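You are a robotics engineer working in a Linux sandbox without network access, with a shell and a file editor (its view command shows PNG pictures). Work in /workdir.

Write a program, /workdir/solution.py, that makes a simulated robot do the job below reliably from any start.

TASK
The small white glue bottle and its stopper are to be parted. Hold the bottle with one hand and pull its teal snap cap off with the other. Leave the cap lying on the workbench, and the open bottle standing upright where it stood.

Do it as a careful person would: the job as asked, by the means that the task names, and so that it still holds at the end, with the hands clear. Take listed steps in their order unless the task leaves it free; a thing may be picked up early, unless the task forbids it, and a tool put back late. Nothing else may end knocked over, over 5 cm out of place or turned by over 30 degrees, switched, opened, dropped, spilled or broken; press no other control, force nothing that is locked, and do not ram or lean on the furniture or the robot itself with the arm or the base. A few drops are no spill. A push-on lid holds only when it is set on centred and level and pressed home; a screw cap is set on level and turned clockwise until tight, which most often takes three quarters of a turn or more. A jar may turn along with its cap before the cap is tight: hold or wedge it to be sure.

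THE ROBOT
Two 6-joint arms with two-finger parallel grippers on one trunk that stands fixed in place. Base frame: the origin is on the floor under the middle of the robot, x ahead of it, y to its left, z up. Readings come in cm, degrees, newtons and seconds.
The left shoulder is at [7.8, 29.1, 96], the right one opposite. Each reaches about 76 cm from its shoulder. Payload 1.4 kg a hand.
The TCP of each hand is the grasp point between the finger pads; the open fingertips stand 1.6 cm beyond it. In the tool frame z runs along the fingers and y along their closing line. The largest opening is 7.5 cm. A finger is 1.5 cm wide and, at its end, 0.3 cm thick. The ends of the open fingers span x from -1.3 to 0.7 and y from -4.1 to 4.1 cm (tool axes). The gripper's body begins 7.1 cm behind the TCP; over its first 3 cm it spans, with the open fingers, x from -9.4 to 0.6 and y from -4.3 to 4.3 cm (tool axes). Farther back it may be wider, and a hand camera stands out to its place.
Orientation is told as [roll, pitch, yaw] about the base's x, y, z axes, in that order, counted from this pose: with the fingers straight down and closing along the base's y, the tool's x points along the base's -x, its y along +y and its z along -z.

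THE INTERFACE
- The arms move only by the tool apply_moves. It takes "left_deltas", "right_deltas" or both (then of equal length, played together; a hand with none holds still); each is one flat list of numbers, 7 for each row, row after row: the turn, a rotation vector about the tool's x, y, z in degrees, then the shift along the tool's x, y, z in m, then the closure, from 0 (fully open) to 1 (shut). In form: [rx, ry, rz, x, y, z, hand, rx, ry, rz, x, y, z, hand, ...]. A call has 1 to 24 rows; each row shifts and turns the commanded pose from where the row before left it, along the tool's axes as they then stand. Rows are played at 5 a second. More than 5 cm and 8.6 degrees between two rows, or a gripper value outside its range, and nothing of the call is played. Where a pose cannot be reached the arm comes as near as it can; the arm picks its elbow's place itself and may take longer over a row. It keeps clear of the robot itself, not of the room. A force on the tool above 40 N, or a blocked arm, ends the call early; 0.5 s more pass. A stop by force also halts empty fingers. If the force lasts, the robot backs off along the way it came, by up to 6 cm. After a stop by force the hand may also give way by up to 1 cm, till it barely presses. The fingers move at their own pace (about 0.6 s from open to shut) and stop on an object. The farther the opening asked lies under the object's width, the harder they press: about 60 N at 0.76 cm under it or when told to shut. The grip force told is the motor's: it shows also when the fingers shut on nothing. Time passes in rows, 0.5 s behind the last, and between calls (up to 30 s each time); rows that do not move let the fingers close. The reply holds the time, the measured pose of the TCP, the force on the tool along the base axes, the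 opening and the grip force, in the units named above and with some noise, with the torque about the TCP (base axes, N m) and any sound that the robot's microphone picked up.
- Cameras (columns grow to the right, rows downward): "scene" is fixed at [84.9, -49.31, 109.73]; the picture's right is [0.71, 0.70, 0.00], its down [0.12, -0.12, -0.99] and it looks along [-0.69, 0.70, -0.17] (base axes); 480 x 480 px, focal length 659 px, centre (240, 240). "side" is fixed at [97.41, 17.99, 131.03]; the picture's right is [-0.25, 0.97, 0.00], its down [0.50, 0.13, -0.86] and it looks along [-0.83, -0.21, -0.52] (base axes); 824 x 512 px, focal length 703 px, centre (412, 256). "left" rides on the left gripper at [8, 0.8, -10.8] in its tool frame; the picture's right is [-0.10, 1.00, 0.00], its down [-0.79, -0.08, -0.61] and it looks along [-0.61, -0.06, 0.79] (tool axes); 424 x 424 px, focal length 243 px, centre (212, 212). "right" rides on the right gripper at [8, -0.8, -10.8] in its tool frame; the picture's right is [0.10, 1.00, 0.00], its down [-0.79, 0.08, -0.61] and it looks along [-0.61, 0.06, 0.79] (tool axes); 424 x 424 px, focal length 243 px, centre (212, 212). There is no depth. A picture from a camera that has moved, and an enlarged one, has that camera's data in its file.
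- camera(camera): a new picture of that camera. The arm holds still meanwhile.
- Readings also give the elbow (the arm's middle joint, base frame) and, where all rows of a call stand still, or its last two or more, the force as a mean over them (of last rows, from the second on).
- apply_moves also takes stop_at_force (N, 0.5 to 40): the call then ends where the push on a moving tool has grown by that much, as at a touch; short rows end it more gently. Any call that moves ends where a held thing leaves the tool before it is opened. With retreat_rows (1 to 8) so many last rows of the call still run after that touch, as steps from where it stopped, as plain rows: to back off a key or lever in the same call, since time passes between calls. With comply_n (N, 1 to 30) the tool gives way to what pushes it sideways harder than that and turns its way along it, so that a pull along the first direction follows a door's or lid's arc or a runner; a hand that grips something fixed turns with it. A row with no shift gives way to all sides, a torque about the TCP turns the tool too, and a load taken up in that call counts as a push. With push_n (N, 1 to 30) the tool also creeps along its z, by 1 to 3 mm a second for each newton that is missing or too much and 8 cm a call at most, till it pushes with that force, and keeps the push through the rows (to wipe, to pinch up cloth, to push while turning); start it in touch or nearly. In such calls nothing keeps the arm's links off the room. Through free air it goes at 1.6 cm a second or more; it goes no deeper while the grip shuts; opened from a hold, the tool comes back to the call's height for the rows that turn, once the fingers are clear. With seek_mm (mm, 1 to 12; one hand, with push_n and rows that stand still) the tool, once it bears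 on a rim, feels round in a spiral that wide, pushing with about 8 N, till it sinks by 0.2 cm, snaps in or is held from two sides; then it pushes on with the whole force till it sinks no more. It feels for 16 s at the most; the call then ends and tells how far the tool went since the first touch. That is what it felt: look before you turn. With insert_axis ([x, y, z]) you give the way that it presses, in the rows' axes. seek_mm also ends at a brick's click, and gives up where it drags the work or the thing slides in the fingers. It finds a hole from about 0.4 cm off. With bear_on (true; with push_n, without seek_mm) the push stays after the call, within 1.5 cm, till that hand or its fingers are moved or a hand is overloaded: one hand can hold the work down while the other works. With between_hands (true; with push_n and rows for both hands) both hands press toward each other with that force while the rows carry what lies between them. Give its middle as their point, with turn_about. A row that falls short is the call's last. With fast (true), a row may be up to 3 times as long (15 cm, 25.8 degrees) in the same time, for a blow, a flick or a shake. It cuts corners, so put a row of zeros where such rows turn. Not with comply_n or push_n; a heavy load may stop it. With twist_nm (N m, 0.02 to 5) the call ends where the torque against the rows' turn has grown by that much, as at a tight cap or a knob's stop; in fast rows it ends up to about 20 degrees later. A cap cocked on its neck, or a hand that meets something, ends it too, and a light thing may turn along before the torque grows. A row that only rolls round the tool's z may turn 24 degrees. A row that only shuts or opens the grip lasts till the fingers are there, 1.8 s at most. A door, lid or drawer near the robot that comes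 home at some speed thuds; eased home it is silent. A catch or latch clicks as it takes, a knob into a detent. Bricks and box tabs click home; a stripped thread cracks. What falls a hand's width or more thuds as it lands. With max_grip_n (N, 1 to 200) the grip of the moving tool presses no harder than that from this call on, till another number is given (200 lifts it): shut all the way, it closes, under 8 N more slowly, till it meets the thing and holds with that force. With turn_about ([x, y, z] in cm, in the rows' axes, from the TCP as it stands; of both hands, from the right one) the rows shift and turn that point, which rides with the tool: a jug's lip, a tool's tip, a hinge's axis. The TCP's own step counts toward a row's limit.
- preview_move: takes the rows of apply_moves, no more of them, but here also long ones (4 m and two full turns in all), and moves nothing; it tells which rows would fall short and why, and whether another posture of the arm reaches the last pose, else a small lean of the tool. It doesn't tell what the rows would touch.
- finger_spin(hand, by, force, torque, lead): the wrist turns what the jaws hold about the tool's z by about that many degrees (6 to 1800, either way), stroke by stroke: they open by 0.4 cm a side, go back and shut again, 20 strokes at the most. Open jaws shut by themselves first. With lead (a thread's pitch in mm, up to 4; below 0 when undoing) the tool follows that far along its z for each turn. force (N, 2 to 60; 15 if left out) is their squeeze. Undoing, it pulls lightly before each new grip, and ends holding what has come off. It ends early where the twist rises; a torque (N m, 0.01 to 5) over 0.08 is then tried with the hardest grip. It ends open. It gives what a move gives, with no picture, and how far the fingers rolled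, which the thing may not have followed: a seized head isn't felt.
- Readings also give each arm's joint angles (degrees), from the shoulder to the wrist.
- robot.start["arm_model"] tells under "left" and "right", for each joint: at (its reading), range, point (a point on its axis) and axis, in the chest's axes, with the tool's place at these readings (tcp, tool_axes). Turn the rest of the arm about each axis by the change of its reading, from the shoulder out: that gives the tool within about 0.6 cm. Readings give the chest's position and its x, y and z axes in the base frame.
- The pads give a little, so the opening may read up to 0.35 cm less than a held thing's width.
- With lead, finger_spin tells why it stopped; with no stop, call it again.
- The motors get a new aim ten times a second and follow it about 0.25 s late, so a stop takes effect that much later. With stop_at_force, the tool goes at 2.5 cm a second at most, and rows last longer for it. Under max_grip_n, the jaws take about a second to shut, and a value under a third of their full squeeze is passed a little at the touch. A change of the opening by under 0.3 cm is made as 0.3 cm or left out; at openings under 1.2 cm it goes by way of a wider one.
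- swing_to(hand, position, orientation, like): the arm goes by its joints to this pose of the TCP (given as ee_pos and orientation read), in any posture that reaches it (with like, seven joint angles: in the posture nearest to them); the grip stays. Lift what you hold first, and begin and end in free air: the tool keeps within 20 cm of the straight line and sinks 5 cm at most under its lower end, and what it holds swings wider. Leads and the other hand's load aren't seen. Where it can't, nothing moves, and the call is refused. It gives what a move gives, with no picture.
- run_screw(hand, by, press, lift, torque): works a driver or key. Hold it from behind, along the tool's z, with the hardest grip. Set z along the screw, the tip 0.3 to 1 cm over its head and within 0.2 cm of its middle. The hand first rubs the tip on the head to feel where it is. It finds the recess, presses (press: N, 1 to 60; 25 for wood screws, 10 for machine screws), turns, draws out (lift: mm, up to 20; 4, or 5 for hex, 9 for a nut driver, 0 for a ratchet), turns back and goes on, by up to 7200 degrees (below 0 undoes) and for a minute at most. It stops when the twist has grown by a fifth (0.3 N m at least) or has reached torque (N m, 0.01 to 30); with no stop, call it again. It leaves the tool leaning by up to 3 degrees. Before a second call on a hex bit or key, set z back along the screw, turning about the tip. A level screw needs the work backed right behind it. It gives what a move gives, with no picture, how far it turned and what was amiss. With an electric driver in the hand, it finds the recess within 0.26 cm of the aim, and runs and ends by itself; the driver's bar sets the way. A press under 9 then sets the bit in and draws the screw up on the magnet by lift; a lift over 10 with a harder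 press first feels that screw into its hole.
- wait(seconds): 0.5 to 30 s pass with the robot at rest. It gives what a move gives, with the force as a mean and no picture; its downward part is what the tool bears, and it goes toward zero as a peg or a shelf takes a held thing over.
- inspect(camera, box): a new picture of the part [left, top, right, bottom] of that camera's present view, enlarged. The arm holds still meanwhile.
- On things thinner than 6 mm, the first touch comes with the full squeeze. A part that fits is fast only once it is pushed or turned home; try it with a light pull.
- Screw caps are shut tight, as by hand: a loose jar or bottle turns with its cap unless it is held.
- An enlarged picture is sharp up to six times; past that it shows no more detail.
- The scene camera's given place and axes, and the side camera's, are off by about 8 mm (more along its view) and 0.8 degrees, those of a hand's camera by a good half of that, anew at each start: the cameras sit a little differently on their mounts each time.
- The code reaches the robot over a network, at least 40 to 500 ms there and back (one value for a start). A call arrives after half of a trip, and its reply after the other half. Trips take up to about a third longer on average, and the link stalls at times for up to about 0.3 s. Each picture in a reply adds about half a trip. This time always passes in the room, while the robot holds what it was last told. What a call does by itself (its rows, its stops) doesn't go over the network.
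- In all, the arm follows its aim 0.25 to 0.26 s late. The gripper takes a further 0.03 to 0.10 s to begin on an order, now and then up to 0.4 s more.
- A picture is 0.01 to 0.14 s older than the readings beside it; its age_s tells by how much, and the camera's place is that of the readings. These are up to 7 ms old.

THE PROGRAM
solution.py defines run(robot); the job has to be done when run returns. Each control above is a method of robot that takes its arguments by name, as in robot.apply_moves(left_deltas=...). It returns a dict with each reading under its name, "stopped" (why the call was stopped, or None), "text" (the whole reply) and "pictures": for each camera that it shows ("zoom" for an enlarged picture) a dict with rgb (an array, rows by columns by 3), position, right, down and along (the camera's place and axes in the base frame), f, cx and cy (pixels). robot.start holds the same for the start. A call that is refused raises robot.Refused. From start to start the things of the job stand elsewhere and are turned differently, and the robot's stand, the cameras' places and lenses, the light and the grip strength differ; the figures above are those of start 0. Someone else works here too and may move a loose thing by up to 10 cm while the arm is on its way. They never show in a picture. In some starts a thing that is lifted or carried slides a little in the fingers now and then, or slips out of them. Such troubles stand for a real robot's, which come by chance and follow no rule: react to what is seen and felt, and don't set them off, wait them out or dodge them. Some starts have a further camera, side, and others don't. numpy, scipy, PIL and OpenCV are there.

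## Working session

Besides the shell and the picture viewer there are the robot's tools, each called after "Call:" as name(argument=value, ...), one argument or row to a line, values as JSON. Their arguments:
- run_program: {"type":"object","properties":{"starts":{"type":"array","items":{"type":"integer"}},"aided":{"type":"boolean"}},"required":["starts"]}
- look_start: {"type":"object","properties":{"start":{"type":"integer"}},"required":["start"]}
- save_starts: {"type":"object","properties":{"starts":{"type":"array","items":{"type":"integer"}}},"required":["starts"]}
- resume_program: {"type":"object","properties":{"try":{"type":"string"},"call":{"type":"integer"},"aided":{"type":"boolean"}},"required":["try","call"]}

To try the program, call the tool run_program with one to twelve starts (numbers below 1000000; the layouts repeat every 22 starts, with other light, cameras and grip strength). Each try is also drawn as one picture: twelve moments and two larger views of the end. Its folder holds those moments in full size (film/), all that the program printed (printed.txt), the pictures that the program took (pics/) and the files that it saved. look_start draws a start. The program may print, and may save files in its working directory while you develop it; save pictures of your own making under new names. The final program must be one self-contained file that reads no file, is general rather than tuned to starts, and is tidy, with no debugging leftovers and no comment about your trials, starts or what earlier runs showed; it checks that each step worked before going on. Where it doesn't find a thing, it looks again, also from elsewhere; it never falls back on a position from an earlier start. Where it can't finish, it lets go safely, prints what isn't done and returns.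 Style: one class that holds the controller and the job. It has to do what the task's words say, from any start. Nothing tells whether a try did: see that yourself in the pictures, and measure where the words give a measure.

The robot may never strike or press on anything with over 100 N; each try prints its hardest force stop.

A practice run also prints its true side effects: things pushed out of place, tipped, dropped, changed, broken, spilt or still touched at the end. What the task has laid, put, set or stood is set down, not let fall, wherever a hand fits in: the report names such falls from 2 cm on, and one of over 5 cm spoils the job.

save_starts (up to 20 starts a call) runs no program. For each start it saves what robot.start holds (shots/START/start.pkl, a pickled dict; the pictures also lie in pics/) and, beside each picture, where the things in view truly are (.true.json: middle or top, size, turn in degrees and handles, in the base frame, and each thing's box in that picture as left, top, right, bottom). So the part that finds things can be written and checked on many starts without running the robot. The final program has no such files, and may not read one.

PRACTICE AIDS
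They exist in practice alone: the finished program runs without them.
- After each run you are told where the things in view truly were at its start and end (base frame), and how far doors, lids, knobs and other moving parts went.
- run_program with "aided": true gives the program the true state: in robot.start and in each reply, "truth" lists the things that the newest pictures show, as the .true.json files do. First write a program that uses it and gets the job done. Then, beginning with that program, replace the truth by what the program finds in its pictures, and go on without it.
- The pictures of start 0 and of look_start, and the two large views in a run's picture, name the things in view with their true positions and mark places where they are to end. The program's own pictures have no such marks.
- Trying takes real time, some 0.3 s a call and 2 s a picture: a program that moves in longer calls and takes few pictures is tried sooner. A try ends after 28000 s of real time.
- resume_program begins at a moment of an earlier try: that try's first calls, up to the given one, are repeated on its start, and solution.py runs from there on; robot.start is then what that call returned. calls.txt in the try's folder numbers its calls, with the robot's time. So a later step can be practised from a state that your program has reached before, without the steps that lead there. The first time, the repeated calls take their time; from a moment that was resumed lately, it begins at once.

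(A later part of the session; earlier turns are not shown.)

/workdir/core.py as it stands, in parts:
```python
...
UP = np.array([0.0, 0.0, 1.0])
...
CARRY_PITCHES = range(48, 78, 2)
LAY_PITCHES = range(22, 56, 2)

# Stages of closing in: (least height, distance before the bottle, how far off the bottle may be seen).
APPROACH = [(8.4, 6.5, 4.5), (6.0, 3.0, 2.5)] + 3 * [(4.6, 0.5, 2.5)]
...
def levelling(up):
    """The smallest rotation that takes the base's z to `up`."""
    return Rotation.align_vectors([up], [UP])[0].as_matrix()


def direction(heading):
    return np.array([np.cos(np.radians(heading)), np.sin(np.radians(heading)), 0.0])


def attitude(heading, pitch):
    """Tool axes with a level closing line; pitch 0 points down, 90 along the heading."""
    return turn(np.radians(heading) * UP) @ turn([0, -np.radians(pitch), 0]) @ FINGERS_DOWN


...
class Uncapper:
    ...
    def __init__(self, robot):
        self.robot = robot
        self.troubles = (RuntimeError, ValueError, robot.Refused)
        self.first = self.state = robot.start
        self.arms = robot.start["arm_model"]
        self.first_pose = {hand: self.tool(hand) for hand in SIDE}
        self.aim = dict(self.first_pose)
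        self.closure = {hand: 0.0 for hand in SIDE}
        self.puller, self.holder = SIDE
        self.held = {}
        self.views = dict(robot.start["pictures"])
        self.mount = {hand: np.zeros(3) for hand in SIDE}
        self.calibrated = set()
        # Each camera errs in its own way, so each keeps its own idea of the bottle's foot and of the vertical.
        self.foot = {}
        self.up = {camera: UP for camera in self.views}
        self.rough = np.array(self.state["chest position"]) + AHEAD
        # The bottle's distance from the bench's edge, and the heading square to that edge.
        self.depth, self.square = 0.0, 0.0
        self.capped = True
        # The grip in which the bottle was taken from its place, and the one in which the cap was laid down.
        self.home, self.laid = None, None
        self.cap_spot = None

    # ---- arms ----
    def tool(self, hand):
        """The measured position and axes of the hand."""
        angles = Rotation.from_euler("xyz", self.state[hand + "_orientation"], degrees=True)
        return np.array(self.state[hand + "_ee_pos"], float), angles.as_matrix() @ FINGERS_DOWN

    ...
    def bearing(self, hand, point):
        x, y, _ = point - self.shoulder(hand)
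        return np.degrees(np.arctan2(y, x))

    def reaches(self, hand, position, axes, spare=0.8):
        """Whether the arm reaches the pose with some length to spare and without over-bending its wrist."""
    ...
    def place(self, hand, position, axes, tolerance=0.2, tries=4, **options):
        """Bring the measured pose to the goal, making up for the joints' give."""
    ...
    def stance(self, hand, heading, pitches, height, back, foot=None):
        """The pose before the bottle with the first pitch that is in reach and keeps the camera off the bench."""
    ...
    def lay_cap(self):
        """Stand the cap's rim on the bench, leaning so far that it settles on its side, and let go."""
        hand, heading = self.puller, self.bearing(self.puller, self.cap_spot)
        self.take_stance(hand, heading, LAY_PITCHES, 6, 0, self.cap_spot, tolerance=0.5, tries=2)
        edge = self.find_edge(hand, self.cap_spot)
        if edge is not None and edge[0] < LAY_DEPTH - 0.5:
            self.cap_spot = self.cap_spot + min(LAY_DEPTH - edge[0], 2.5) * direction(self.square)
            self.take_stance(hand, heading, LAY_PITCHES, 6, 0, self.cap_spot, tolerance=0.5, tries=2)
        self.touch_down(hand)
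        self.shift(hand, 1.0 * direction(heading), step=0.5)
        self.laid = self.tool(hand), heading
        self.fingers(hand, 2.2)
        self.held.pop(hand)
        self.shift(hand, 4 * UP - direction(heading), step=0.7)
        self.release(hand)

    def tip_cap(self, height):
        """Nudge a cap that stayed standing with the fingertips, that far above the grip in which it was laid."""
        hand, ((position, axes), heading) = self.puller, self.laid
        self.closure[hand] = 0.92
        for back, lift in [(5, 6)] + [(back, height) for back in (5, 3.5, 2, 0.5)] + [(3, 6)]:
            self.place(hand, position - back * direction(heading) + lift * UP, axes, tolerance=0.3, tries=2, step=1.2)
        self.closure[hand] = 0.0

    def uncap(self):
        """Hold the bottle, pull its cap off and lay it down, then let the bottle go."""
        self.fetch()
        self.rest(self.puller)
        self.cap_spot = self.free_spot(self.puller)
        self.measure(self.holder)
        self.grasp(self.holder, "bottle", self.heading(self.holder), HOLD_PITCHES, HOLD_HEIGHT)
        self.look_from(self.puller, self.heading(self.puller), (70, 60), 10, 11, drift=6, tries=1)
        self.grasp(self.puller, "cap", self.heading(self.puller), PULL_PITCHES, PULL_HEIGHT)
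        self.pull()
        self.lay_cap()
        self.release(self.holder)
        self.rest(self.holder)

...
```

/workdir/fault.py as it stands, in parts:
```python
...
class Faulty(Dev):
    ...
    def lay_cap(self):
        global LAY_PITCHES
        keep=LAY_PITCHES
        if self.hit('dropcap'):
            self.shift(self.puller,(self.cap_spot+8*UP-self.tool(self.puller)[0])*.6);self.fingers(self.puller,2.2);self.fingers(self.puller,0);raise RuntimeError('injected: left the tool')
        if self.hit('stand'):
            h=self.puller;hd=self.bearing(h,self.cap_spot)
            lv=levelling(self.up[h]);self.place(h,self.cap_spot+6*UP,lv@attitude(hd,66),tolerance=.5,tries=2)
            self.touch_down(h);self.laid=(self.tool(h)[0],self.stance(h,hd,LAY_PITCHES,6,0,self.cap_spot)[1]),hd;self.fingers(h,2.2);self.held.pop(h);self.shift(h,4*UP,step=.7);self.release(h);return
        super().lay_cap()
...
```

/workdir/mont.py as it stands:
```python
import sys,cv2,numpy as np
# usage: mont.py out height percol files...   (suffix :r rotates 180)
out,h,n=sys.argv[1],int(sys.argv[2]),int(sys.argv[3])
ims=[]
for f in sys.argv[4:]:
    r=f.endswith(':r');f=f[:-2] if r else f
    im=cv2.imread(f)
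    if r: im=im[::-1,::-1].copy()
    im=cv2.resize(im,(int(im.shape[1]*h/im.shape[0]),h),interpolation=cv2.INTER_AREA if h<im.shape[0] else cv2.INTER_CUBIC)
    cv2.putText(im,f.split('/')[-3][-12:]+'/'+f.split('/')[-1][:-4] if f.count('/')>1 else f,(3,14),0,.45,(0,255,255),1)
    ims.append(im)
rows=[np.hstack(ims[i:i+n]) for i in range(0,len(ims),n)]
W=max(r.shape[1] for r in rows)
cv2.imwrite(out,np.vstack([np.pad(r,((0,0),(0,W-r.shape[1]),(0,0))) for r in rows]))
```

```bash
cd /workdir && grep -A400 "FAULT" runs/037_start13/log.txt | grep -v "^FIT\|placed" | cut -c1-130 | awk '/== touch_down/{p=1} /== release/{p=0} /== check_cap/{p=1} p' | head -100; ls runs/037_start13/pics | tail -24
```

```text
== touch_down right
mv r t76 [ 67.12 -26.8   83.5 ] lag [ 0.02  0.24 -0.05] [-0.1  0.2  0.7] F [2.4, 0.7, 1.1] gap 1.22 33.9 q4 96.6 q5 -32.6 
mv r t77 [ 67.31 -26.77  83.69] lag [0.21 0.27 0.84] [-0.  -0.7  0.6] F [0.5, 0.3, 1.4] gap 1.22 33.6 q4 96.7 q5 -33.8 
mv r t78 [ 67.19 -26.78  82.74] lag [0.09 0.26 0.59] [-0.1 -0.3  0.5] F [-0.7, -1.0, 4.1] gap 1.22 34.5 q4 96.7 q5 -34.6 
mv r t79 [ 67.18 -26.77  82.02] lag [0.08 0.27 0.57] [-0.1 -0.2  0.5] F [-0.9, 0.2, 1.9] gap 1.22 33.7 q4 96.7 q5 -35.5 
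mv r t80 [ 67.15 -26.78  81.35] lag [0.05 0.26 0.6 ] [-0.  -0.1  0.5] F [-1.0, 0.8, 2.5] gap 1.22 34.1 q4 96.8 q5 -36.5 
mv r t81 [ 67.14 -26.81  80.64] lag [0.04 0.23 0.59] [-0.1 -0.2  0.5] F [1.8, 0.5, 2.3] gap 1.22 33.8 q4 96.8 q5 -37.7 
mv r t82 [ 67.27 -26.84  80.49] lag [0.17 0.2  1.14] [-0.  -1.   0.5] F [-3.0, -0.3, 3.8] gap 1.22 34.0 q4 96.8 q5 -39.1 
mv r t83 [ 67.49 -26.83  80.44] lag [0.39 0.21 1.79] [ 0.  -2.1  0.5] F [-4.9, -0.2, 4.5] gap 1.22 33.4 q4 96.7 q5 -40.9 
mv r t84 [ 67.94 -26.8   80.38] lag [0.84 0.24 2.43] [ 0.  -3.5  0.5] F [-6.3, 0.3, 5.5] gap 1.22 33.3 q4 96.1 q5 -42.8 
mv r t85 [ 67.92 -26.81  80.49] lag [0.82 0.23 1.14] [ 0.  -3.3  0.5] F [-1.4, 0.0, 0.0] gap 1.22 33.2 q4 96.1 q5 -42.2 
mv r t86 [ 67.7  -26.81  80.16] lag [0.6  0.23 0.81] [ 0.  -2.3  0.5] F [3.4, 0.9, -0.1] gap 2.22 0.1 q4 96.1 q5 -41.2 
mv r t88 [ 67.02 -26.88  82.53] lag [-0.08  0.16 -0.82] [-0.   0.6  0.5] F [2.9, 0.5, -2.3] gap 2.22 0.1 q4 96.7 q5 -33.6 
== check_cap
mv r t106 [ 57.18 -34.05  87.88] lag [-0.04  0.05  0.3 ] [-0.4  0.1 -0.3] F [-3.8, 1.9, 1.1] gap 3.42 0.1 q4 99.8 q5 4.1 
== find_cap right
  -> standing
== tip_cap 2.4
mv r t109 [ 63.04 -27.19  86.66] lag [ 0.07 -0.06  0.47] [-0.  -0.4  0.1] F [5.3, -0.1, 1.3] gap 0.63 0.0 q4 66.7 q5 28.7 
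mv r t111 [ 63.06 -27.17  83.3 ] lag [ 0.2  -0.16  0.88] [ 0.2 -0.4  0.1] F [0.4, -2.2, 2.1] gap 0.63 0.0 q4 69.2 q5 24.1 
mv r t112 [ 62.87 -27.11  82.65] lag [ 0.15 -0.2   0.64] [ 0.2 -0.4  0.1] F [0.2, 0.1, 2.1] gap 0.63 0.0 q4 70.7 q5 22.6 
mv r t113 [ 64.23 -26.93  82.7 ] lag [-0.05 -0.14  0.45] [ 0.1 -0.7  0.2] F [-8.0, -1.0, -0.3] gap 0.63 0.1 q4 64.5 q5 25.2 
mv r t114 [ 66.08 -26.89  82.98] lag [ 0.11 -0.11  0.54] [ 0.  -0.8  0.2] F [-7.1, -0.5, 0.0] gap 0.63 0.0 q4 53.2 q5 31.1 
mv r t115 [ 67.48 -26.84  82.99] lag [ 0.17 -0.11  0.64] [-0.1 -0.7 -0.1] F [-9.4, -0.7, -0.5] gap 0.63 0.1 q4 42.3 q5 36.6 
mv r t117 [ 64.63 -27.01  85.05] lag [-0.13 -0.16 -0.8 ] [-0.   1.3 -0.1] F [8.3, 0.5, -0.1] gap 0.63 0.1 q4 53.9 q5 35.9 
mv r t118 [ 64.71 -26.91  85.9 ] lag [-0.34 -0.1  -1.39] [-0.1  2.  -0.3] F [-1.5, -0.1, -2.0] gap 0.63 0.3 q4 55.6 q5 34.6 
mv r t120 [ 57.35 -34.07  88.58] lag [-0.09 -0.01 -0.62] [-0.1  1.  -0.3] F [6.5, -2.2, -1.6] gap 7.5 0.0 q4 100.4 q5 2.3 
== find_cap right
  -> standing
== tip_cap 1.8
mv r t123 [ 63.04 -27.34  87.51] lag [ 0.03 -0.28  0.4 ] [-0.2 -0.5  0.1] F [0.1, -1.0, -0.2] gap 2.01 0.1 q4 66.8 q5 29.0 
mv r t124 [ 62.9  -27.01  86.34] lag [-0.   -0.22  0.25] [-0.3 -0.2  0.1] F [-4.8, -0.9, -0.6] gap 0.74 0.1 q4 65.7 q5 30.0 
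mv r t126 [ 63.11 -27.03  82.84] lag [ 0.18 -0.18  0.8 ] [-0.1 -0.4  0.1] F [-0.3, -0.5, 1.7] gap 0.74 0.0 q4 69.7 q5 23.0 
mv r t127 [ 62.94 -26.99  82.26] lag [ 0.2  -0.09  0.77] [-0.1 -0.4  0.1] F [0.1, -0.6, 1.5] gap 0.74 0.1 q4 70.5 q5 22.2 
mv r t128 [ 64.27 -27.02  82.08] lag [ 0.04 -0.12  0.56] [-0.1 -0.6  0. ] F [-6.2, -0.4, 1.7] gap 0.74 0.1 q4 64.8 q5 24.4 
mv r t129 [ 65.99 -26.88  82.29] lag [ 0.11 -0.08  0.56] [-0.1 -0.8 -0. ] F [-8.0, -0.8, 0.2] gap 0.74 0.0 q4 55.0 q5 29.3 
mv r t131 [ 67.49 -26.85  82.56] lag [ 0.18 -0.1   0.83] [-0.1 -1.3 -0.1] F [-8.7, 0.1, -0.3] gap 0.74 0.1 q4 44.6 q5 34.3 
mv r t132 [ 64.72 -26.97  84.98] lag [-0.03 -0.1  -0.68] [-0.1  0.5 -0.1] F [8.2, 0.3, -1.4] gap 0.74 0.0 q4 53.9 q5 35.6 
mv r t134 [ 64.77 -26.98  86.22] lag [-0.18 -0.11 -0.95] [-0.2  1.3 -0.1] F [5.5, -0.3, -1.0] gap 0.74 0.0 q4 54.3 q5 35.6 
mv r t136 [ 57.15 -34.08  87.96] lag [-0.13 -0.04 -0.81] [-0.1  1.4 -0.5] F [3.7, -0.7, -0.9] gap 7.49 0.1 q4 100.4 q5 2.8 
== find_cap right
  -> standing
== tip_cap 1.2
mv r t138 [ 62.99 -27.12  87.73] lag [-0.06 -0.08  0.43] [-0.2 -0.5  0.1] F [1.3, -0.6, 0.2] gap 2.0 0.1 q4 67.5 q5 28.5 
mv r t140 [ 62.96 -27.07  86.46] lag [-0.03 -0.08  0.4 ] [-0.3 -0.5  0.3] F [-4.4, -0.8, 1.1] gap 0.7 0.1 q4 66.1 q5 29.5 
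mv r t142 [ 63.2  -27.08  82.16] lag [ 0.24 -0.09  0.87] [-0.1 -0.6  0.1] F [0.4, 0.3, 2.7] gap 0.7 0.1 q4 69.7 q5 22.4 
mv r t142 [ 62.74 -27.08  81.34] lag [ 0.06 -0.1   0.52] [-0.  -0.2  0. ] F [0.2, 0.4, 1.1] gap 0.7 0.1 q4 71.4 q5 21.1 
mv r t144 [ 64.45 -26.98  81.71] lag [ 0.08 -0.08  0.54] [ 0.1 -0.5 -0.1] F [-6.7, 0.7, 0.3] gap 0.7 0.0 q4 64.4 q5 24.0 
mv r t145 [ 65.9  -26.93  81.76] lag [ 0.06 -0.1   0.61] [ 0.1 -0.8 -0.2] F [-8.2, -0.9, 0.3] gap 0.7 0.0 q4 56.2 q5 28.0 
mv r t146 [ 67.49 -26.86  81.76] lag [ 0.13 -0.12  0.68] [ 0.1 -0.7 -0. ] F [-9.1, -0.3, -0.1] gap 0.7 0.0 q4 43.9 q5 34.5 
mv r t148 [ 64.71 -26.9   84.99] lag [-0.09 -0.05 -0.82] [0.  1.1 0.1] F [9.4, 0.3, 0.2] gap 0.7 0.1 q4 54.2 q5 35.5 
mv r t149 [ 64.78 -27.02  86.36] lag [-0.23 -0.11 -0.95] [-0.1  1.4  0.2] F [6.2, 0.4, -1.8] gap 0.7 0.2 q4 55.5 q5 34.7 
mv r t151 [ 57.35 -34.14  88.09] lag [ 0.03 -0.09 -0.67] [-0.1  1.2 -0.5] F [3.8, -0.2, -1.9] gap 7.5 0.1 q4 100.1 q5 2.6 
== find_cap right
  -> standing
== tip_cap 0.6
mv r t154 [ 62.99 -27.08  87.75] lag [ 0.09 -0.1   0.59] [ 0.  -0.5  0.1] F [2.4, -1.0, 0.7] gap 1.68 0.0 q4 67.1 q5 29.0 
mv r t156 [ 62.84 -27.08  86.34] lag [ 0.   -0.11  0.44] [-0.2 -0.3  0.2] F [-5.6, -0.7, 0.1] gap 0.68 0.0 q4 66.2 q5 29.7 
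mv r t158 [ 63.16 -27.18  81.44] lag [ 0.24 -0.21  0.79] [-0.2 -0.5  0.1] F [-6.5, 0.3, 2.1] gap 0.68 0.1 q4 70.6 q5 20.9 
mv r t158 [ 62.92 -27.08  80.95] lag [ 0.23 -0.22  0.65] [-0.2 -0.5  0.1] F [0.4, 0.1, 1.5] gap 0.68 0.1 q4 71.7 q5 19.9 
mv r t160 [ 64.29 -26.95  80.93] lag [ 0.09 -0.18  0.49] [-0.1 -0.8  0.2] F [-7.2, -1.0, -0.1] gap 0.68 0.2 q4 65.7 q5 22.5 
mv r t161 [ 66.   -26.89  81.21] lag [ 0.17 -0.15  0.61] [-0.1 -0.9  0.2] F [-7.2, 0.0, 0.1] gap 0.68 0.0 q4 55.8 q5 27.8 
mv r t162 [ 67.44 -26.82  81.12] lag [ 0.19 -0.14  0.64] [-0.1 -0.7  0.2] F [-9.2, -1.1, 0.8] gap 0.68 0.0 q4 44.7 q5 33.4 
mv r t164 [ 64.8  -26.95  84.99] lag [ 0.07 -0.12 -0.86] [-0.1  0.6  0.2] F [7.0, -0.6, -0.8] gap 0.68 0.1 q4 54.8 q5 34.6 
mv r t165 [ 64.74 -26.95  86.32] lag [-0.12 -0.1  -1.03] [-0.1  1.2  0.3] F [2.9, 0.1, -1.9] gap 0.68 0.1 q4 55.1 q5 35.1 
mv r t167 [ 57.32 -33.93  88.29] lag [ 0.11  0.13 -0.55] [ 0.   1.1 -0.1] F [6.6, -1.6, -1.3] gap 7.49 0.0 q4 100.1 q5 3.0 
== find_cap right
  -> standing
== tip_cap 0.0
mv r t170 [ 62.99 -27.34  87.6 ] lag [ 0.17 -0.14  0.56] [ 0.1 -0.5  0.4] F [4.8, -0.9, 1.5] gap 1.03 0.0 q4 67.2 q5 28.8 
mv r t172 [ 62.86 -27.14  86.41] lag [ 0.1  -0.21  0.48] [-0.2 -0.2  0.1] F [-9.2, -1.1, -1.7] gap 1.13 0.1 q4 65.8 q5 30.1 
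mv r t174 [ 63.15 -27.07  80.85] lag [ 0.33 -0.21  0.84] [-0.3 -0.3  0. ] F [0.3, 0.2, 2.4] gap 0.65 0.1 q4 70.9 q5 20.1 
mv r t174 [ 62.94 -27.03  80.34] lag [ 0.34 -0.16  0.69] [-0.4 -0.2 -0.1] F [0.6, -0.7, 1.8] gap 0.65 0.0 q4 71.9 q5 19.2 
mv r t176 [ 64.27 -26.95  80.28] lag [ 0.18 -0.12  0.48] [-0.2 -0.3 -0. ] F [-6.6, -0.3, -0.4] gap 0.65 0.0 q4 65.9 q5 21.8 
mv r t177 [ 65.97 -26.89  80.67] lag [ 0.23 -0.09  0.66] [-0.1 -0.6  0.1] F [-8.3, -0.5, 0.7] gap 0.65 0.0 q4 56.9 q5 26.3 
mv r t178 [ 67.38 -26.87  80.5 ] lag [ 0.19 -0.13  0.67] [-0.1 -0.9  0.1] F [-8.6, 0.3, -0.3] gap 0.65 0.1 q4 47.6 q5 30.7 
mv r t180 [ 64.84 -26.94  85.01] lag [ 0.11 -0.1  -0.81] [-0.   0.4  0.2] F [7.0, 0.3, -1.1] gap 0.65 0.1 q4 54.7 q5 34.6 
mv r t181 [ 64.72 -26.98  86.18] lag [-0.1  -0.11 -1.12] [-0.1  1.2  0.2] F [1.2, 0.1, -1.4] gap 0.65 0.1 q4 54.9 q5 35.3 
mv r t184 [ 57.07 -34.15  88.21] lag [-0.12 -0.11 -0.72] [ 0.2  1.6 -0.3] F [5.4, -1.0, -0.8] gap 7.47 0.1 q4 100.2 q5 3.6 
== find_cap right
  -> standing
mv r t186 [ 48.42 -27.73 100.96] lag [-0.03 -0.16  0.08] [ 0.5 -0.1  0.4] F [-5.3, -0.4, -2.5] gap 7.47 0.1 q4 71.0 q5 63.0 
049_zoom.json
049_zoom.png
051_zoom.json
051_zoom.png
057_zoom.json
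057_zoom.png
098_zoom.json
098_zoom.png
099_right.json
099_right.png
100_zoom.json
100_zoom.png
103_right.json
103_right.png
115_right.json
115_right.png
128_right.json
128_right.png
141_right.json
141_right.png
154_right.json
154_right.png
166_right.json
166_right.png
```

```bash
cd /workdir && python mont.py pics/a.png 424 3 $(for n in 103 115 128 141 154 166; do echo runs/037_start13/pics/${n}_right.png:r; done); grep -A400 "== check_cap" runs/037_start17/log.txt | grep -v "^FIT\|placed" | cut -c1-100 | head -40
```

```text
== check_cap
mv l t170 [57.08 33.56 87.93] lag [-0.35 -0.24 -0.71] [-0.2  0.9  0.8] F [-0.9, -0.9, -1.2] gap 7.51
== find_cap left
  -> standing
== tip_cap 2.4
mv l t173 [63.12 27.21 85.74] lag [-0.26 -0.03  0.3 ] [-0.2 -0.3 -0.1] F [-10.9, 1.6, 0.0] gap 1.0 0
mv l t174 [63.2  27.05 84.88] lag [-0.09  0.03  0.45] [-0.2 -0.5  0.1] F [0.0, 0.7, 1.4] gap 0.67 0.
mv l t176 [63.28 26.97 81.59] lag [ 0.17 -0.    0.91] [-0.1 -0.6  0.1] F [-0.6, 0.3, 1.2] gap 0.67 0
mv l t177 [62.85 26.97 80.81] lag [-0.01 -0.03  0.59] [ 0.  -0.5  0.1] F [-0.1, 0.1, 0.9] gap 0.67 0
mv l t178 [64.43 26.84 80.94] lag [-0.1  -0.11  0.4 ] [-0.  -0.5  0.1] F [-11.8, 1.1, 0.9] gap 0.67 
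mv l t179 [65.98 26.87 81.19] lag [-0.15 -0.08  0.46] [ 0.  -0.5  0.2] F [-9.1, 0.4, -0.3] gap 0.67 
mv l t180 [67.86 26.78 81.63] lag [ 0.19 -0.07  0.96] [ 0.  -1.2  0.3] F [-8.8, 0.7, 1.4] gap 0.67 0
mv l t181 [67.77 26.74 81.31] lag [ 0.44 -0.09  1.14] [-0.2 -1.7  0.3] F [5.8, -0.7, 0.6] gap 0.67 0
mv l t183 [64.19 26.99 82.76] lag [-0.39  0.   -0.83] [-0.   0.9  0.3] F [-4.7, -0.4, -1.6] gap 0.67
mv l t184 [64.87 26.92 84.11] lag [-0.54  0.03 -1.45] [-0.1  1.7  0.2] F [1.8, 0.2, -2.3] gap 0.67 0
mv l t186 [58.15 33.32 89.16] lag [-0.03 -0.09 -0.56] [0.1 0.4 0.5] F [4.7, 0.2, -0.8] gap 7.51 0.1 
== find_cap left
  -> standing
== tip_cap 1.8
mv l t189 [62.84 27.14 85.65] lag [-0.21  0.06  0.36] [-0.3 -0.3 -0.1] F [-10.3, 1.6, -1.1] gap 1.04
mv l t190 [63.23 27.07 84.86] lag [-0.01  0.13  0.49] [-0.1 -0.6 -0. ] F [-6.0, 1.0, 1.7] gap 0.67 0
mv l t192 [63.09 26.88 80.79] lag [0.05 0.01 0.75] [-0.  -0.6 -0.1] F [1.2, 0.2, 1.0] gap 0.67 0.1 q
mv l t193 [64.3  26.84 80.17] lag [-0.17 -0.07  0.39] [ 0.1 -0.5 -0.1] F [-5.1, 1.4, 0.7] gap 0.67 0
mv l t194 [64.64 26.93 80.64] lag [-0.05 -0.06  0.5 ] [ 0.  -0.6 -0.2] F [-6.6, 0.1, 0.6] gap 0.67 0
mv l t195 [65.99 26.82 80.46] lag [-0.09 -0.08  0.43] [ 0.  -0.6 -0.2] F [-8.8, 0.4, 0.9] gap 0.67 0
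mv l t197 [67.49 26.76 80.58] lag [-0.12 -0.09  0.48] [ 0.1 -0.5 -0.2] F [-7.1, -0.7, 0.2] gap 0.67 
mv l t198 [65.07 26.85 83.39] lag [-0.07 -0.13 -0.86] [ 0.1  0.4 -0.2] F [6.5, -0.3, -1.4] gap 0.67 
mv l t200 [64.84 26.9  84.81] lag [-0.26 -0.12 -0.78] [ 0.1  0.5 -0. ] F [5.3, -1.8, -1.2] gap 0.67 
mv l t202 [57.82 33.47 88.47] lag [-0.07 -0.09 -0.59] [-0.   0.8  0.6] F [3.2, 0.4, -0.6] gap 7.51 0
== find_cap left
  -> standing
== tip_cap 1.2
mv l t204 [63.   27.05 85.73] lag [-0.09 -0.04  0.41] [-0.2 -0.5 -0.1] F [-6.8, 1.1, -2.4] gap 1.0 0
mv l t206 [62.98 27.01 84.83] lag [-0.14 -0.02  0.51] [-0.1 -0.5  0.1] F [5.0, -0.2, -0.1] gap 0.59 
mv l t208 [63.14 26.97 80.27] lag [-0.03 -0.05  0.85] [-0.1 -0.5  0.3] F [0.2, -0.3, 2.1] gap 0.59 0
mv l t209 [63.08 26.95 79.78] lag [ 0.03 -0.1   0.7 ] [-0.2 -0.7  0.3] F [1.6, -0.3, 2.0] gap 0.59 0
mv l t210 [64.34 26.95 79.69] lag [-0.16 -0.07  0.46] [-0.2 -0.5  0.4] F [-6.3, 0.9, -0.2] gap 0.59 
mv l t211 [64.56 26.88 79.88] lag [-0.12 -0.11  0.41] [-0.3 -0.2  0.4] F [-6.1, 1.0, 0.6] gap 0.59 0
mv l t212 [66.08 26.83 80.07] lag [-0.06 -0.12  0.55] [-0.2 -0.5  0.2] F [-6.1, -0.6, 0.4] gap 0.59 
mv l t213 [67.5  26.77 79.92] lag [-0.09 -0.11  0.54] [-0.1 -0.4  0.2] F [-7.5, 0.8, 1.0] gap 0.59 0
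```

View /workdir/pics/a.png

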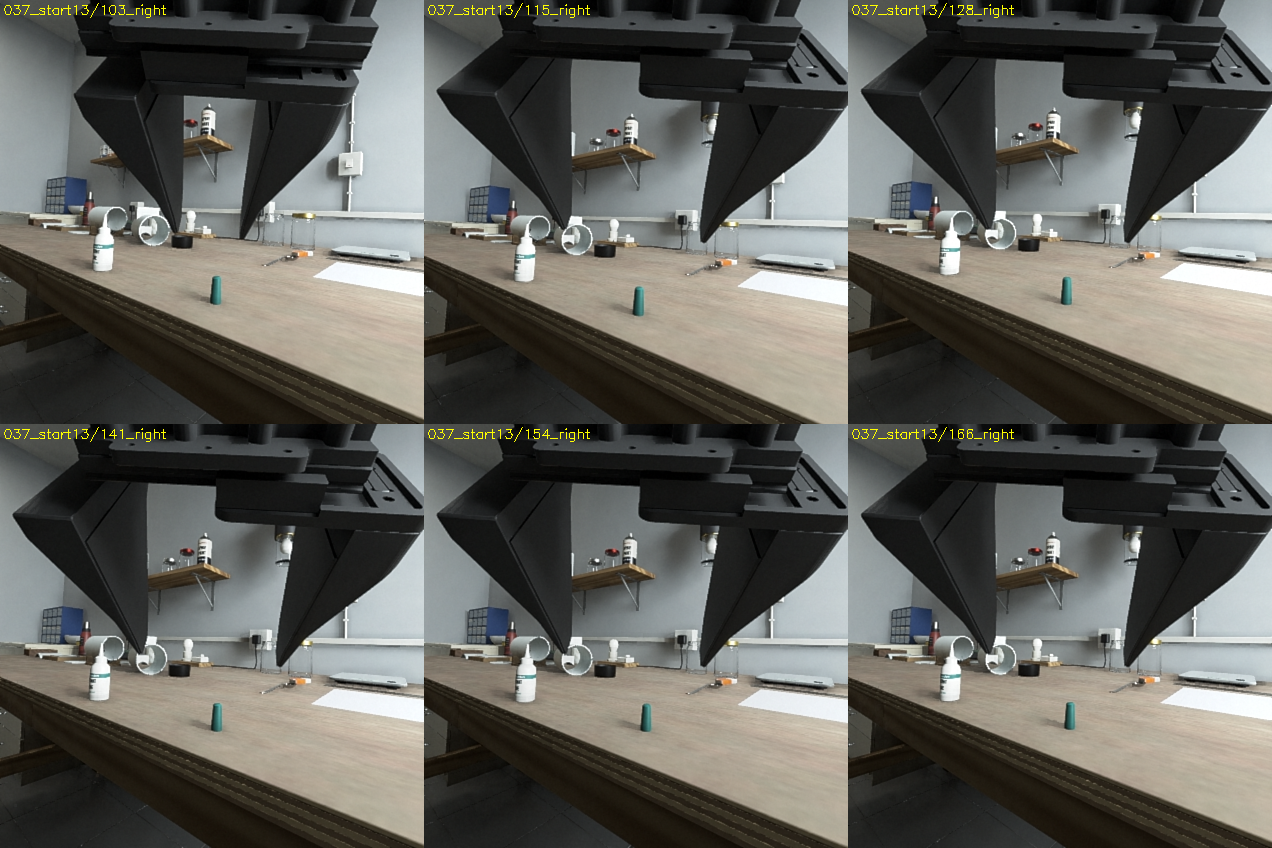

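```bash
cd /workdir && python - <<'EOF'
s=open('core.py').read()
i=s.index('    def tip_cap(self, height):');j=s.index('    def uncap(self):')
s=s[:i]+'''    def tip_cap(self, height):
        """Nudge a cap that stayed standing with the fingertips, that far above the grip in which it was laid."""
        hand, ((position, axes), heading) = self.puller, self.laid
        self.closure[hand] = 0.92
        for ahead, lift in [(-5, 6)] + [(ahead, height) for ahead in (-5, -3, -1.5, 0, 1, 2)] + [(-2, 6)]:
            goal = position + ahead * direction(heading) + lift * UP
            if ahead < 0 or self.reaches(hand, goal, axes):
                self.place(hand, goal, axes, tolerance=0.3, tries=2, step=1.2)
        self.closure[hand] = 0.0

'''+s[j:]
open('core.py','w').write(s)
EOF
cat core.py dev.py fault.py > solution.py; python -c "import ast;ast.parse(open('solution.py').read())"
```

```text
(no output)
```

Call:
run_program(
  starts=[0,1,13,17],
)

```text
start 0: the program ran to its end; ended at 158 s after 110 calls; force stops 0; side effects: none; picture: runs/038_start0/film.png
truly, at the start (base frame, cm): instant glue bottle middle [55.8, 0.0, 82.3], turned -90.0 degrees; glue cap middle [55.8, 0.0, 86.0], turned -90.0 degrees
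truly, at the end (base frame, cm): instant glue bottle middle [55.8, -0.3, 82.3], turned -90.0 degrees; glue cap middle [58.5, 22.2, 78.6], turned -107.0 degrees
fault 0 stand
F 13

start 1: the program ran to its end; ended at 197 s after 136 calls; force stops 0; side effects: none; picture: runs/038_start1/film.png
truly, at the start (base frame, cm): instant glue bottle middle [61.7, 5.0, 82.3], turned -90.0 degrees; glue cap middle [61.7, 5.0, 86.0], turned -90.0 degrees
truly, at the end (base frame, cm): instant glue bottle middle [61.5, 5.2, 82.3], turned -92.0 degrees; glue cap middle [65.3, 27.3, 79.4], turned -26.0 degrees
fault 1 stand
Not done: the cap is off, but was not seen lying on the bench.
F 11

start 13: the program ran to its end; ended at 182 s after 138 calls; force stops 0; side effects: none; picture: runs/038_start13/film.png
truly, at the start (base frame, cm): instant glue bottle middle [67.3, -5.0, 82.3], turned -90.0 degrees; glue cap middle [67.3, -5.0, 86.0], turned -90.0 degrees
truly, at the end (base frame, cm): instant glue bottle middle [67.1, -4.7, 82.3], turned -89.0 degrees; glue cap middle [68.4, -26.5, 79.4], turned -155.0 degrees
fault 13 stand
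Not done: the cap is off, but was not seen lying on the bench.
F 17

start 17: the program ran to its end; ended at 261 s after 211 calls; force stops 0; side effects: none; picture: runs/038_start17/film.png
truly, at the start (base frame, cm): instant glue bottle middle [72.0, 3.0, 82.3], turned -90.0 degrees
truly, at the end (base frame, cm): instant glue bottle middle [72.1, 3.0, 82.3], turned -90.0 degrees; glue cap middle [69.9, 26.9, 79.4], turned -33.0 degrees
fault 17 stand
Not done: the cap is off, but was not seen lying on the bench.
F 17
```

```bash
cd /workdir && for s in 1 13; do grep -A400 "== check_cap" runs/038_start$s/log.txt | grep -v "^FIT\|placed" | cut -c1-125 | tail -32 | head -28; echo; done; ls runs/038_start1/film; cat res.py; grep -n "" runs/038_start1/calls.txt | sed -n 60,90p | cut -c1-140
```

```text
== find_cap left
  -> standing
== tip_cap 0.6
mv l t158 [58.29 27.68 86.46] lag [-0.02  0.1   0.49] [-0.3 -0.3 -0. ] F [-9.1, 1.2, -0.4] gap 1.49 0.1 q4 65.1 q5 43.0 
mv l t160 [58.49 27.68 85.58] lag [0.11 0.15 0.47] [-0.2 -0.6  0.1] F [6.1, -0.1, 0.0] gap 0.62 0.0 q4 63.9 q5 43.2 
mv l t162 [58.44 27.64 80.65] lag [0.2  0.16 0.92] [-0.1 -0.8  0.3] F [0.6, 1.2, 1.7] gap 0.62 0.0 q4 69.7 q5 34.3 
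mv l t163 [58.26 27.64 79.97] lag [0.1  0.17 0.69] [-0.  -0.5  0.4] F [-1.6, 0.7, 1.0] gap 0.62 0.1 q4 70.0 q5 34.0 
mv l t165 [60.37 27.56 80.08] lag [0.12 0.19 0.57] [ 0.1 -0.8  0.4] F [-6.1, 0.3, 1.0] gap 0.62 0.1 q4 60.8 q5 37.8 
mv l t166 [61.82 27.46 80.27] lag [0.09 0.18 0.64] [ 0.  -0.6  0.4] F [-7.0, 0.0, 0.3] gap 0.62 0.1 q4 50.5 q5 43.5 
mv l t167 [63.37 27.37 80.18] lag [0.11 0.15 0.62] [-0.1 -0.6  0.3] F [-12.2, 1.6, 0.7] gap 0.62 0.1 q4 38.2 q5 49.2 
mv l t169 [61.29 27.43 84.26] lag [ 0.05  0.08 -0.72] [-0.1  0.5  0.3] F [2.9, -0.1, -0.4] gap 0.62 0.0 q4 45.4 q5 51.5 
mv l t171 [61.05 27.51 85.15] lag [-0.26  0.1  -1.17] [-0.2  1.3  0.2] F [0.9, -1.1, -2.5] gap 0.62 0.1 q4 46.1 q5 52.1 
mv l t173 [52.38 34.17 89.26] lag [-0.1   0.05 -0.4 ] [-0.2  0.9  0.5] F [0.1, -0.5, -0.5] gap 7.47 0.0 q4 111.2 q5 4.9 
== find_cap left
  -> standing
== tip_cap 0.0
mv l t176 [58.43 27.81 86.52] lag [-0.02  0.23  0.52] [-0.3 -0.7  0.1] F [-1.1, -0.1, -0.3] gap 1.95 0.0 q4 65.2 q5 42.6 
mv l t178 [58.38 27.6  85.57] lag [0.   0.2  0.49] [-0.2 -0.6  0.1] F [-6.1, 0.8, 0.0] gap 0.84 0.1 q4 63.9 q5 43.6 
mv l t179 [58.56 27.58 79.93] lag [0.21 0.15 0.82] [-0.1 -0.7  0. ] F [-0.5, 0.4, 1.8] gap 0.68 0.0 q4 69.5 q5 33.7 
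mv l t180 [58.51 27.61 79.67] lag [0.36 0.12 0.89] [-0.1 -0.8 -0.1] F [2.0, 0.3, 2.7] gap 0.68 0.2 q4 70.2 q5 32.8 
mv l t182 [58.88 27.63 79.66] lag [-1.11  0.22  0.95] [ 0.2  1.6 -0. ] F [-8.4, 0.8, 3.6] gap 0.68 0.1 q4 62.8 q5 39.2 
mv l t183 [61.26 27.52 79.74] lag [-0.2   0.2   1.09] [0.1 0.1 0.1] F [-8.6, 0.6, 2.8] gap 0.68 0.1 q4 59.0 q5 36.8 
mv l t184 [62.18 27.41 79.79] lag [0.12 0.14 1.28] [-0.  -0.6  0.1] F [-0.2, 0.4, 2.0] gap 0.68 0.0 q4 51.3 q5 41.5 
mv l t186 [62.27 27.42 79.67] lag [0.54 0.09 1.35] [-0.1 -1.7  0.1] F [-6.1, 0.7, 1.9] gap 0.68 0.1 q4 51.4 q5 40.9 
mv l t187 [62.44 27.45 79.68] lag [-0.37  0.14  1.43] [0.  0.2 0.1] F [-9.7, 0.8, 3.7] gap 0.68 0.1 q4 40.5 q5 49.4 
mv l t188 [62.61 27.45 79.64] lag [-1.11  0.19  1.47] [0.  2.1 0.1] F [-9.0, 0.9, 6.4] gap 0.68 0.1 q4 38.2 q5 50.7 
mv l t190 [62.35 27.4  83.3 ] lag [-0.11  0.1  -0.83] [-0.1  0.8  0.1] F [9.9, -0.9, -1.0] gap 0.68 0.0 q4 46.8 q5 47.2 
mv l t191 [61.24 27.49 85.31] lag [-0.22  0.09 -1.12] [-0.2  0.9  0.1] F [1.4, 0.2, -1.1] gap 0.68 0.1 q4 47.2 q5 50.8 

mv r t145 [ 65.36 -27.1   84.65] lag [-0.61 -0.25 -1.35] [ 0.1 -2.3  0.4] F [0.4, 0.4, -2.2] gap 0.71 0.1 q4 47.4 q5 39.4 
mv r t146 [ 65.82 -27.06  86.61] lag [-0.77 -0.28 -1.29] [ 0.2 -2.   0.3] F [6.2, -0.1, -0.6] gap 0.71 0.0 q4 45.1 q5 41.0 
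mv r t148 [ 57.16 -34.02  87.56] lag [-0.59 -0.06 -1.33] [ 0.5 -1.9 -0. ] F [1.2, 0.0, -0.3] gap 7.5 0.0 q4 102.5 q5 -0.5 
== find_cap right
  -> standing
== tip_cap 0.6
mv r t151 [ 63.26 -27.4   88.19] lag [-0.31 -0.28  0.31] [ 0.1 -4.1  0.4] F [5.4, 1.1, 2.1] gap 1.13 0.0 q4 64.4 q5 31.1 
mv r t153 [ 62.8  -27.22  86.26] lag [-0.5  -0.32  0.02] [ 0.7 -3.4  0.4] F [-6.3, -1.4, -1.1] gap 0.65 0.0 q4 63.7 q5 32.3 
mv r t154 [ 63.61 -26.94  81.83] lag [ 0.12 -0.08  0.7 ] [ 0.4 -3.9  0.4] F [3.1, -0.1, 2.1] gap 0.65 0.1 q4 66.9 q5 23.9 
mv r t155 [ 62.78 -27.09  80.43] lag [-0.08  0.01 -0.02] [ 0.2 -3.3  0.3] F [-1.7, 0.4, 2.2] gap 0.65 0.1 q4 69.7 q5 22.1 
mv r t157 [ 65.06 -27.08  81.67] lag [-0.01  0.01  0.5 ] [ 0.1 -4.   0.1] F [-7.8, -0.2, 0.1] gap 0.65 0.2 q4 59.8 q5 26.9 
mv r t158 [ 65.05 -27.02  81.04] lag [0.06 0.07 0.39] [ 0.2 -4.   0.2] F [-8.2, 0.1, 0.7] gap 0.65 0.1 q4 58.8 q5 27.4 
mv r t159 [ 66.44 -26.98  81.34] lag [0.02 0.09 0.58] [ 0.2 -4.   0.4] F [-9.0, -0.3, -0.2] gap 0.65 0.1 q4 50.1 q5 31.8 
mv r t161 [ 65.29 -27.1   84.53] lag [-0.68  0.01 -1.44] [ 0.2 -2.2  0.4] F [0.4, 0.1, -2.6] gap 0.65 0.0 q4 48.3 q5 38.8 
mv r t162 [ 65.96 -27.09  86.91] lag [-0.7  -0.05 -1.08] [ 0.3 -2.3  0.3] F [5.9, 0.3, -0.6] gap 0.65 0.0 q4 44.5 q5 41.2 
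mv r t164 [ 57.05 -34.3   87.19] lag [-0.62 -0.11 -1.5 ] [ 0.2 -2.1 -0. ] F [2.8, -0.6, -1.5] gap 7.5 0.0 q4 102.9 q5 -0.8 
== find_cap right
  -> standing
== tip_cap 0.0
mv r t167 [ 63.08 -27.32  88.28] lag [-0.53 -0.25  0.23] [ 0.3 -4.   0.3] F [3.3, 0.2, 1.2] gap 2.12 0.1 q4 65.2 q5 30.8 
mv r t168 [ 63.08 -27.24  86.64] lag [-0.44 -0.31  0.32] [ 0.5 -4.   0. ] F [-3.1, -0.9, 1.5] gap 0.65 0.1 q4 62.9 q5 32.4 
mv r t170 [ 63.66 -27.    80.82] lag [ 0.24 -0.13  0.59] [ 0.5 -3.8  0. ] F [-2.6, -0.2, 1.6] gap 0.65 0.1 q4 66.1 q5 23.8 
mv r t171 [ 63.4  -27.14  80.23] lag [ 0.65 -0.09  0.27] [ 0.5 -4.2  0. ] F [6.8, 0.1, 2.4] gap 0.64 0.1 q4 68.9 q5 21.0 
mv r t172 [ 64.43 -27.02  80.61] lag [ 0.09 -0.03  0.33] [ 0.5 -4.2  0. ] F [-6.7, 0.3, 1.7] gap 0.65 0.1 q4 62.6 q5 25.1 
mv r t173 [ 65.   -27.07  80.5 ] lag [ 0.11 -0.02  0.28] [ 0.5 -4.2  0. ] F [-7.6, -0.7, 0.6] gap 0.65 0.1 q4 59.3 q5 26.6 
mv r t174 [ 66.44 -26.95  80.67] lag [0.07 0.02 0.4 ] [ 0.5 -4.1  0. ] F [-8.7, -0.8, 0.2] gap 0.65 0.0 q4 50.4 q5 31.0 
mv r t176 [ 65.32 -27.13  84.75] lag [-0.59 -0.08 -1.4 ] [ 0.4 -2.3  0. ] F [2.3, -0.3, -2.5] gap 0.65 0.1 q4 47.5 q5 39.4 
mv r t177 [ 65.88 -27.03  87.  ] lag [-0.7  -0.09 -0.95] [ 0.3 -2.4 -0. ] F [-2.6, 0.1, -2.1] gap 0.65 0.0 q4 45.1 q5 41.0 

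00_0s.png
01_12s.png
02_24s.png
03_40s.png
04_59s.png
05_75s.png
06_87s.png
07_105s.png
08_127s.png
09_152s.png
10_169s.png
11_197s.png
def run(robot):
    import traceback,json
    cfg=json.load(open('/workdir/res.json'))
    now=robot.start
    class R:
        start=pickle.load(open('/workdir/shots/%d/start.pkl'%cfg['start'],'rb'))
        def __getattr__(s,k):return getattr(robot,k)
    d=Dev(R())
    st=pickle.load(open(cfg['state'],'rb'));st.pop('n',0)
    d.__dict__.update(st);d.saved=d.state;d.state=now;d.robot=robot
    try: exec(cfg['code'],globals(),dict(d=d,robot=robot))
    except Exception as e:
        d.log(traceback.format_exc());print('FAIL',repr(e)[:150])
60:60 79.8 s apply_moves
61:61 81.0 s apply_moves
62:62 82.1 s apply_moves
63:63 83.2 s apply_moves
64:64 84.3 s apply_moves
65:65 85.3 s apply_moves
66:66 86.7 s apply_moves
67:67 88.8 s apply_moves
68:68 90.5 s apply_moves
69:69 92.0 s apply_moves
70:70 93.7 s apply_moves
71:71 95.2 s apply_moves
72:72 96.9 s apply_moves
73:73 98.9 s apply_moves
74:74 102.0 s apply_moves
75:75 104.7 s apply_moves
76:76 104.8 s inspect
77:77 105.2 s camera
78:78 105.5 s inspect
79:79 108.7 s apply_moves
80:80 109.0 s camera
81:81 112.1 s apply_moves
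82:82 113.2 s apply_moves
83:83 114.9 s apply_moves
84:84 116.0 s apply_moves
85:85 117.4 s apply_moves
86:86 118.7 s apply_moves
87:87 120.3 s apply_moves
88:88 121.6 s apply_moves
89:89 124.1 s apply_moves
90:90 124.3 s camera
```

View /workdir/runs/038_start1/film.png

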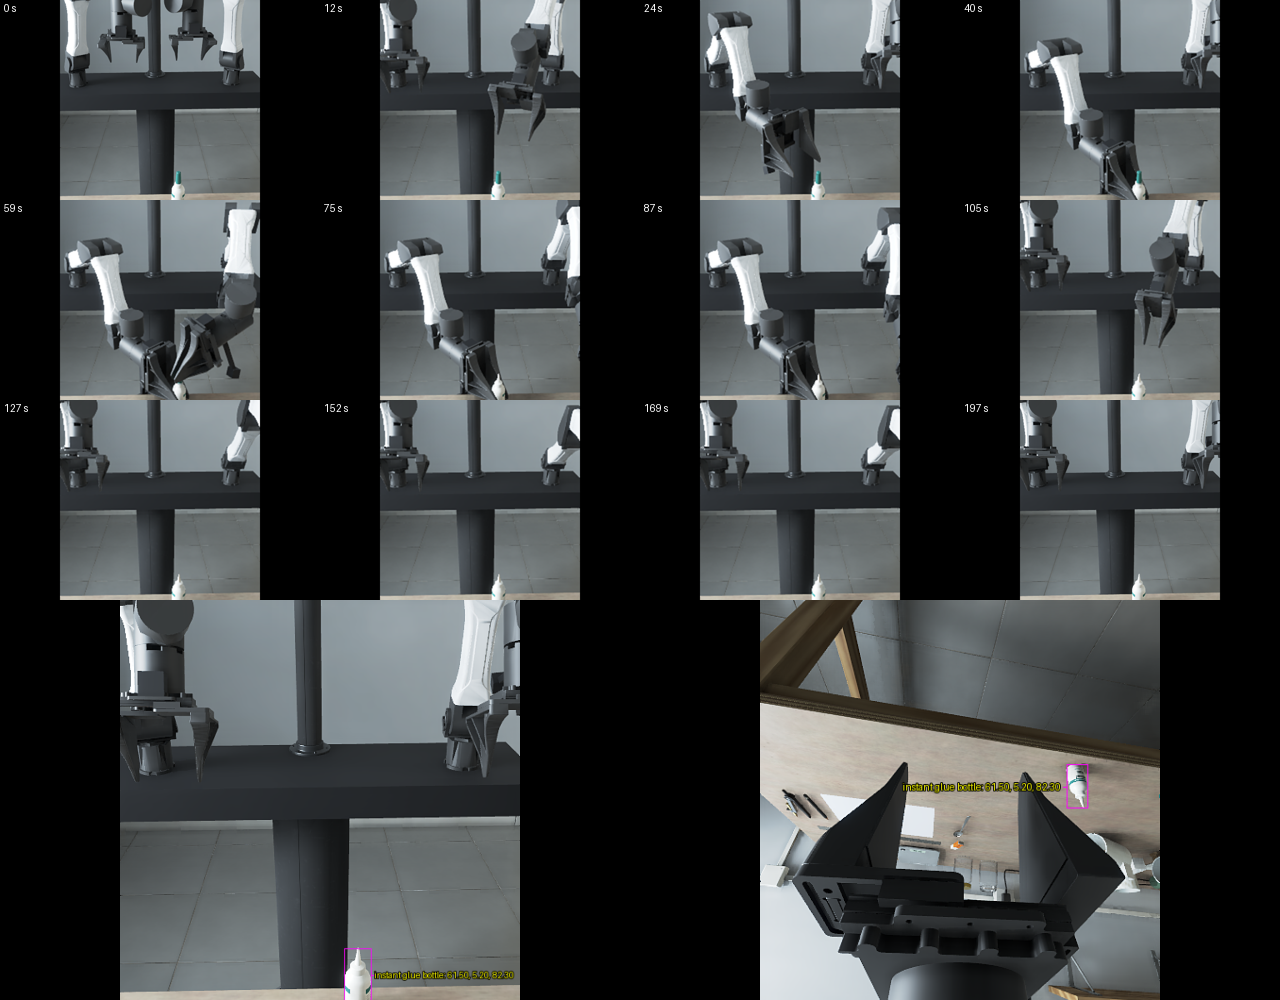

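```bash
cd /workdir && python - <<'EOF'
s=open('core.py').read()
def rep(a,b):
    global s
    assert s.count(a)==1,(s.count(a),a)
    s=s.replace(a,b)
i=s.index('    def tip_cap(self, height):');j=s.index('    def uncap(self):')
s=s[:i]+'''    def tip_cap(self, height):
        """Nudge a cap that stayed standing with the fingertips, that far above where they let it go."""
        hand, heading = self.puller, self.bearing(self.puller, self.laid)
        axes = levelling(self.up[hand]) @ attitude(heading, NUDGE_PITCH)
        self.closure[hand] = 0.92
        for ahead, lift in [(-5, 6)] + [(ahead, height) for ahead in (-5, -3, -1.5, 0, 1.5)] + [(-2, 6)]:
            goal = self.laid + ahead * direction(heading) + lift * UP
            if self.reaches(hand, goal, axes):
                self.place(hand, goal, axes, tolerance=0.3, tries=2, step=1.2)
        self.closure[hand] = 0.0

'''+s[j:]
rep("        self.laid = self.tool(hand), heading\n","        self.laid = self.tool(hand)[0]\n")
rep("LAY_PITCHES = range(22, 56, 2)\n","LAY_PITCHES = range(22, 56, 2)\nNUDGE_PITCH = 58\n")
rep('''        # The grip in which the bottle was taken from its place, and the one in which the cap was laid down.
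        self.home, self.laid = None, None
        self.cap_spot = None
''','''        # The grip in which the bottle was taken from its place; where the cap is to lie, and where it was let go.
        self.home = None
        self.cap_spot, self.laid = None, None
''')
open('core.py','w').write(s)
f=open('fault.py').read()
f=f.replace("self.laid=(self.tool(h)[0],self.stance(h,hd,LAY_PITCHES,6,0,self.cap_spot)[1]),hd","self.laid=self.tool(h)[0]")
open('fault.py','w').write(f)
EOF
awk 'length>120{print FILENAME": "FNR": "length}' core.py; cat core.py dev.py fault.py > solution.py; python -c "import ast;ast.parse(open('solution.py').read())"
```

```text
(no output)
```

Call:
run_program(
  starts=[0,1,13,17],
)

```text
start 0: the program ran to its end; ended at 146 s after 100 calls; force stops 0; side effects: none; picture: runs/039_start0/film.png
truly, at the start (base frame, cm): instant glue bottle middle [55.8, 0.0, 82.3], turned -90.0 degrees; glue cap middle [55.8, 0.0, 86.0], turned -90.0 degrees
truly, at the end (base frame, cm): instant glue bottle middle [55.7, -0.3, 82.3], turned -92.0 degrees; glue cap middle [60.1, 21.6, 78.6], turned -102.0 degrees
fault 0 stand
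F 13

start 1: the program ran to its end; ended at 149 s after 108 calls; force stops 0; side effects: none; picture: runs/039_start1/film.png
truly, at the start (base frame, cm): instant glue bottle middle [61.7, 5.0, 82.3], turned -90.0 degrees; glue cap middle [61.7, 5.0, 86.0], turned -90.0 degrees
truly, at the end (base frame, cm): instant glue bottle middle [61.5, 5.1, 82.3], turned -92.0 degrees; glue cap middle [64.6, 27.0, 78.6], turned -104.0 degrees
fault 1 stand
F 11

start 13: the program ran to its end; ended at 142 s after 110 calls; force stops 0; side effects: none; picture: runs/039_start13/film.png
truly, at the start (base frame, cm): instant glue bottle middle [67.3, -5.0, 82.3], turned -90.0 degrees; glue cap middle [67.3, -5.0, 86.0], turned -90.0 degrees
truly, at the end (base frame, cm): instant glue bottle middle [67.2, -5.1, 82.3], turned -90.0 degrees; glue cap middle [73.1, -25.4, 78.6], turned 102.0 degrees
fault 13 stand
F 15

start 17: the program ran to its end; ended at 186 s after 153 calls; force stops 0; side effects: none; picture: runs/039_start17/film.png
truly, at the start (base frame, cm): instant glue bottle middle [72.0, 3.0, 82.3], turned -90.0 degrees
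truly, at the end (base frame, cm): instant glue bottle middle [72.3, 2.8, 82.3], turned -89.0 degrees; glue cap middle [69.4, 26.6, 78.6], turned -98.0 degrees
fault 17 stand
F 17
```

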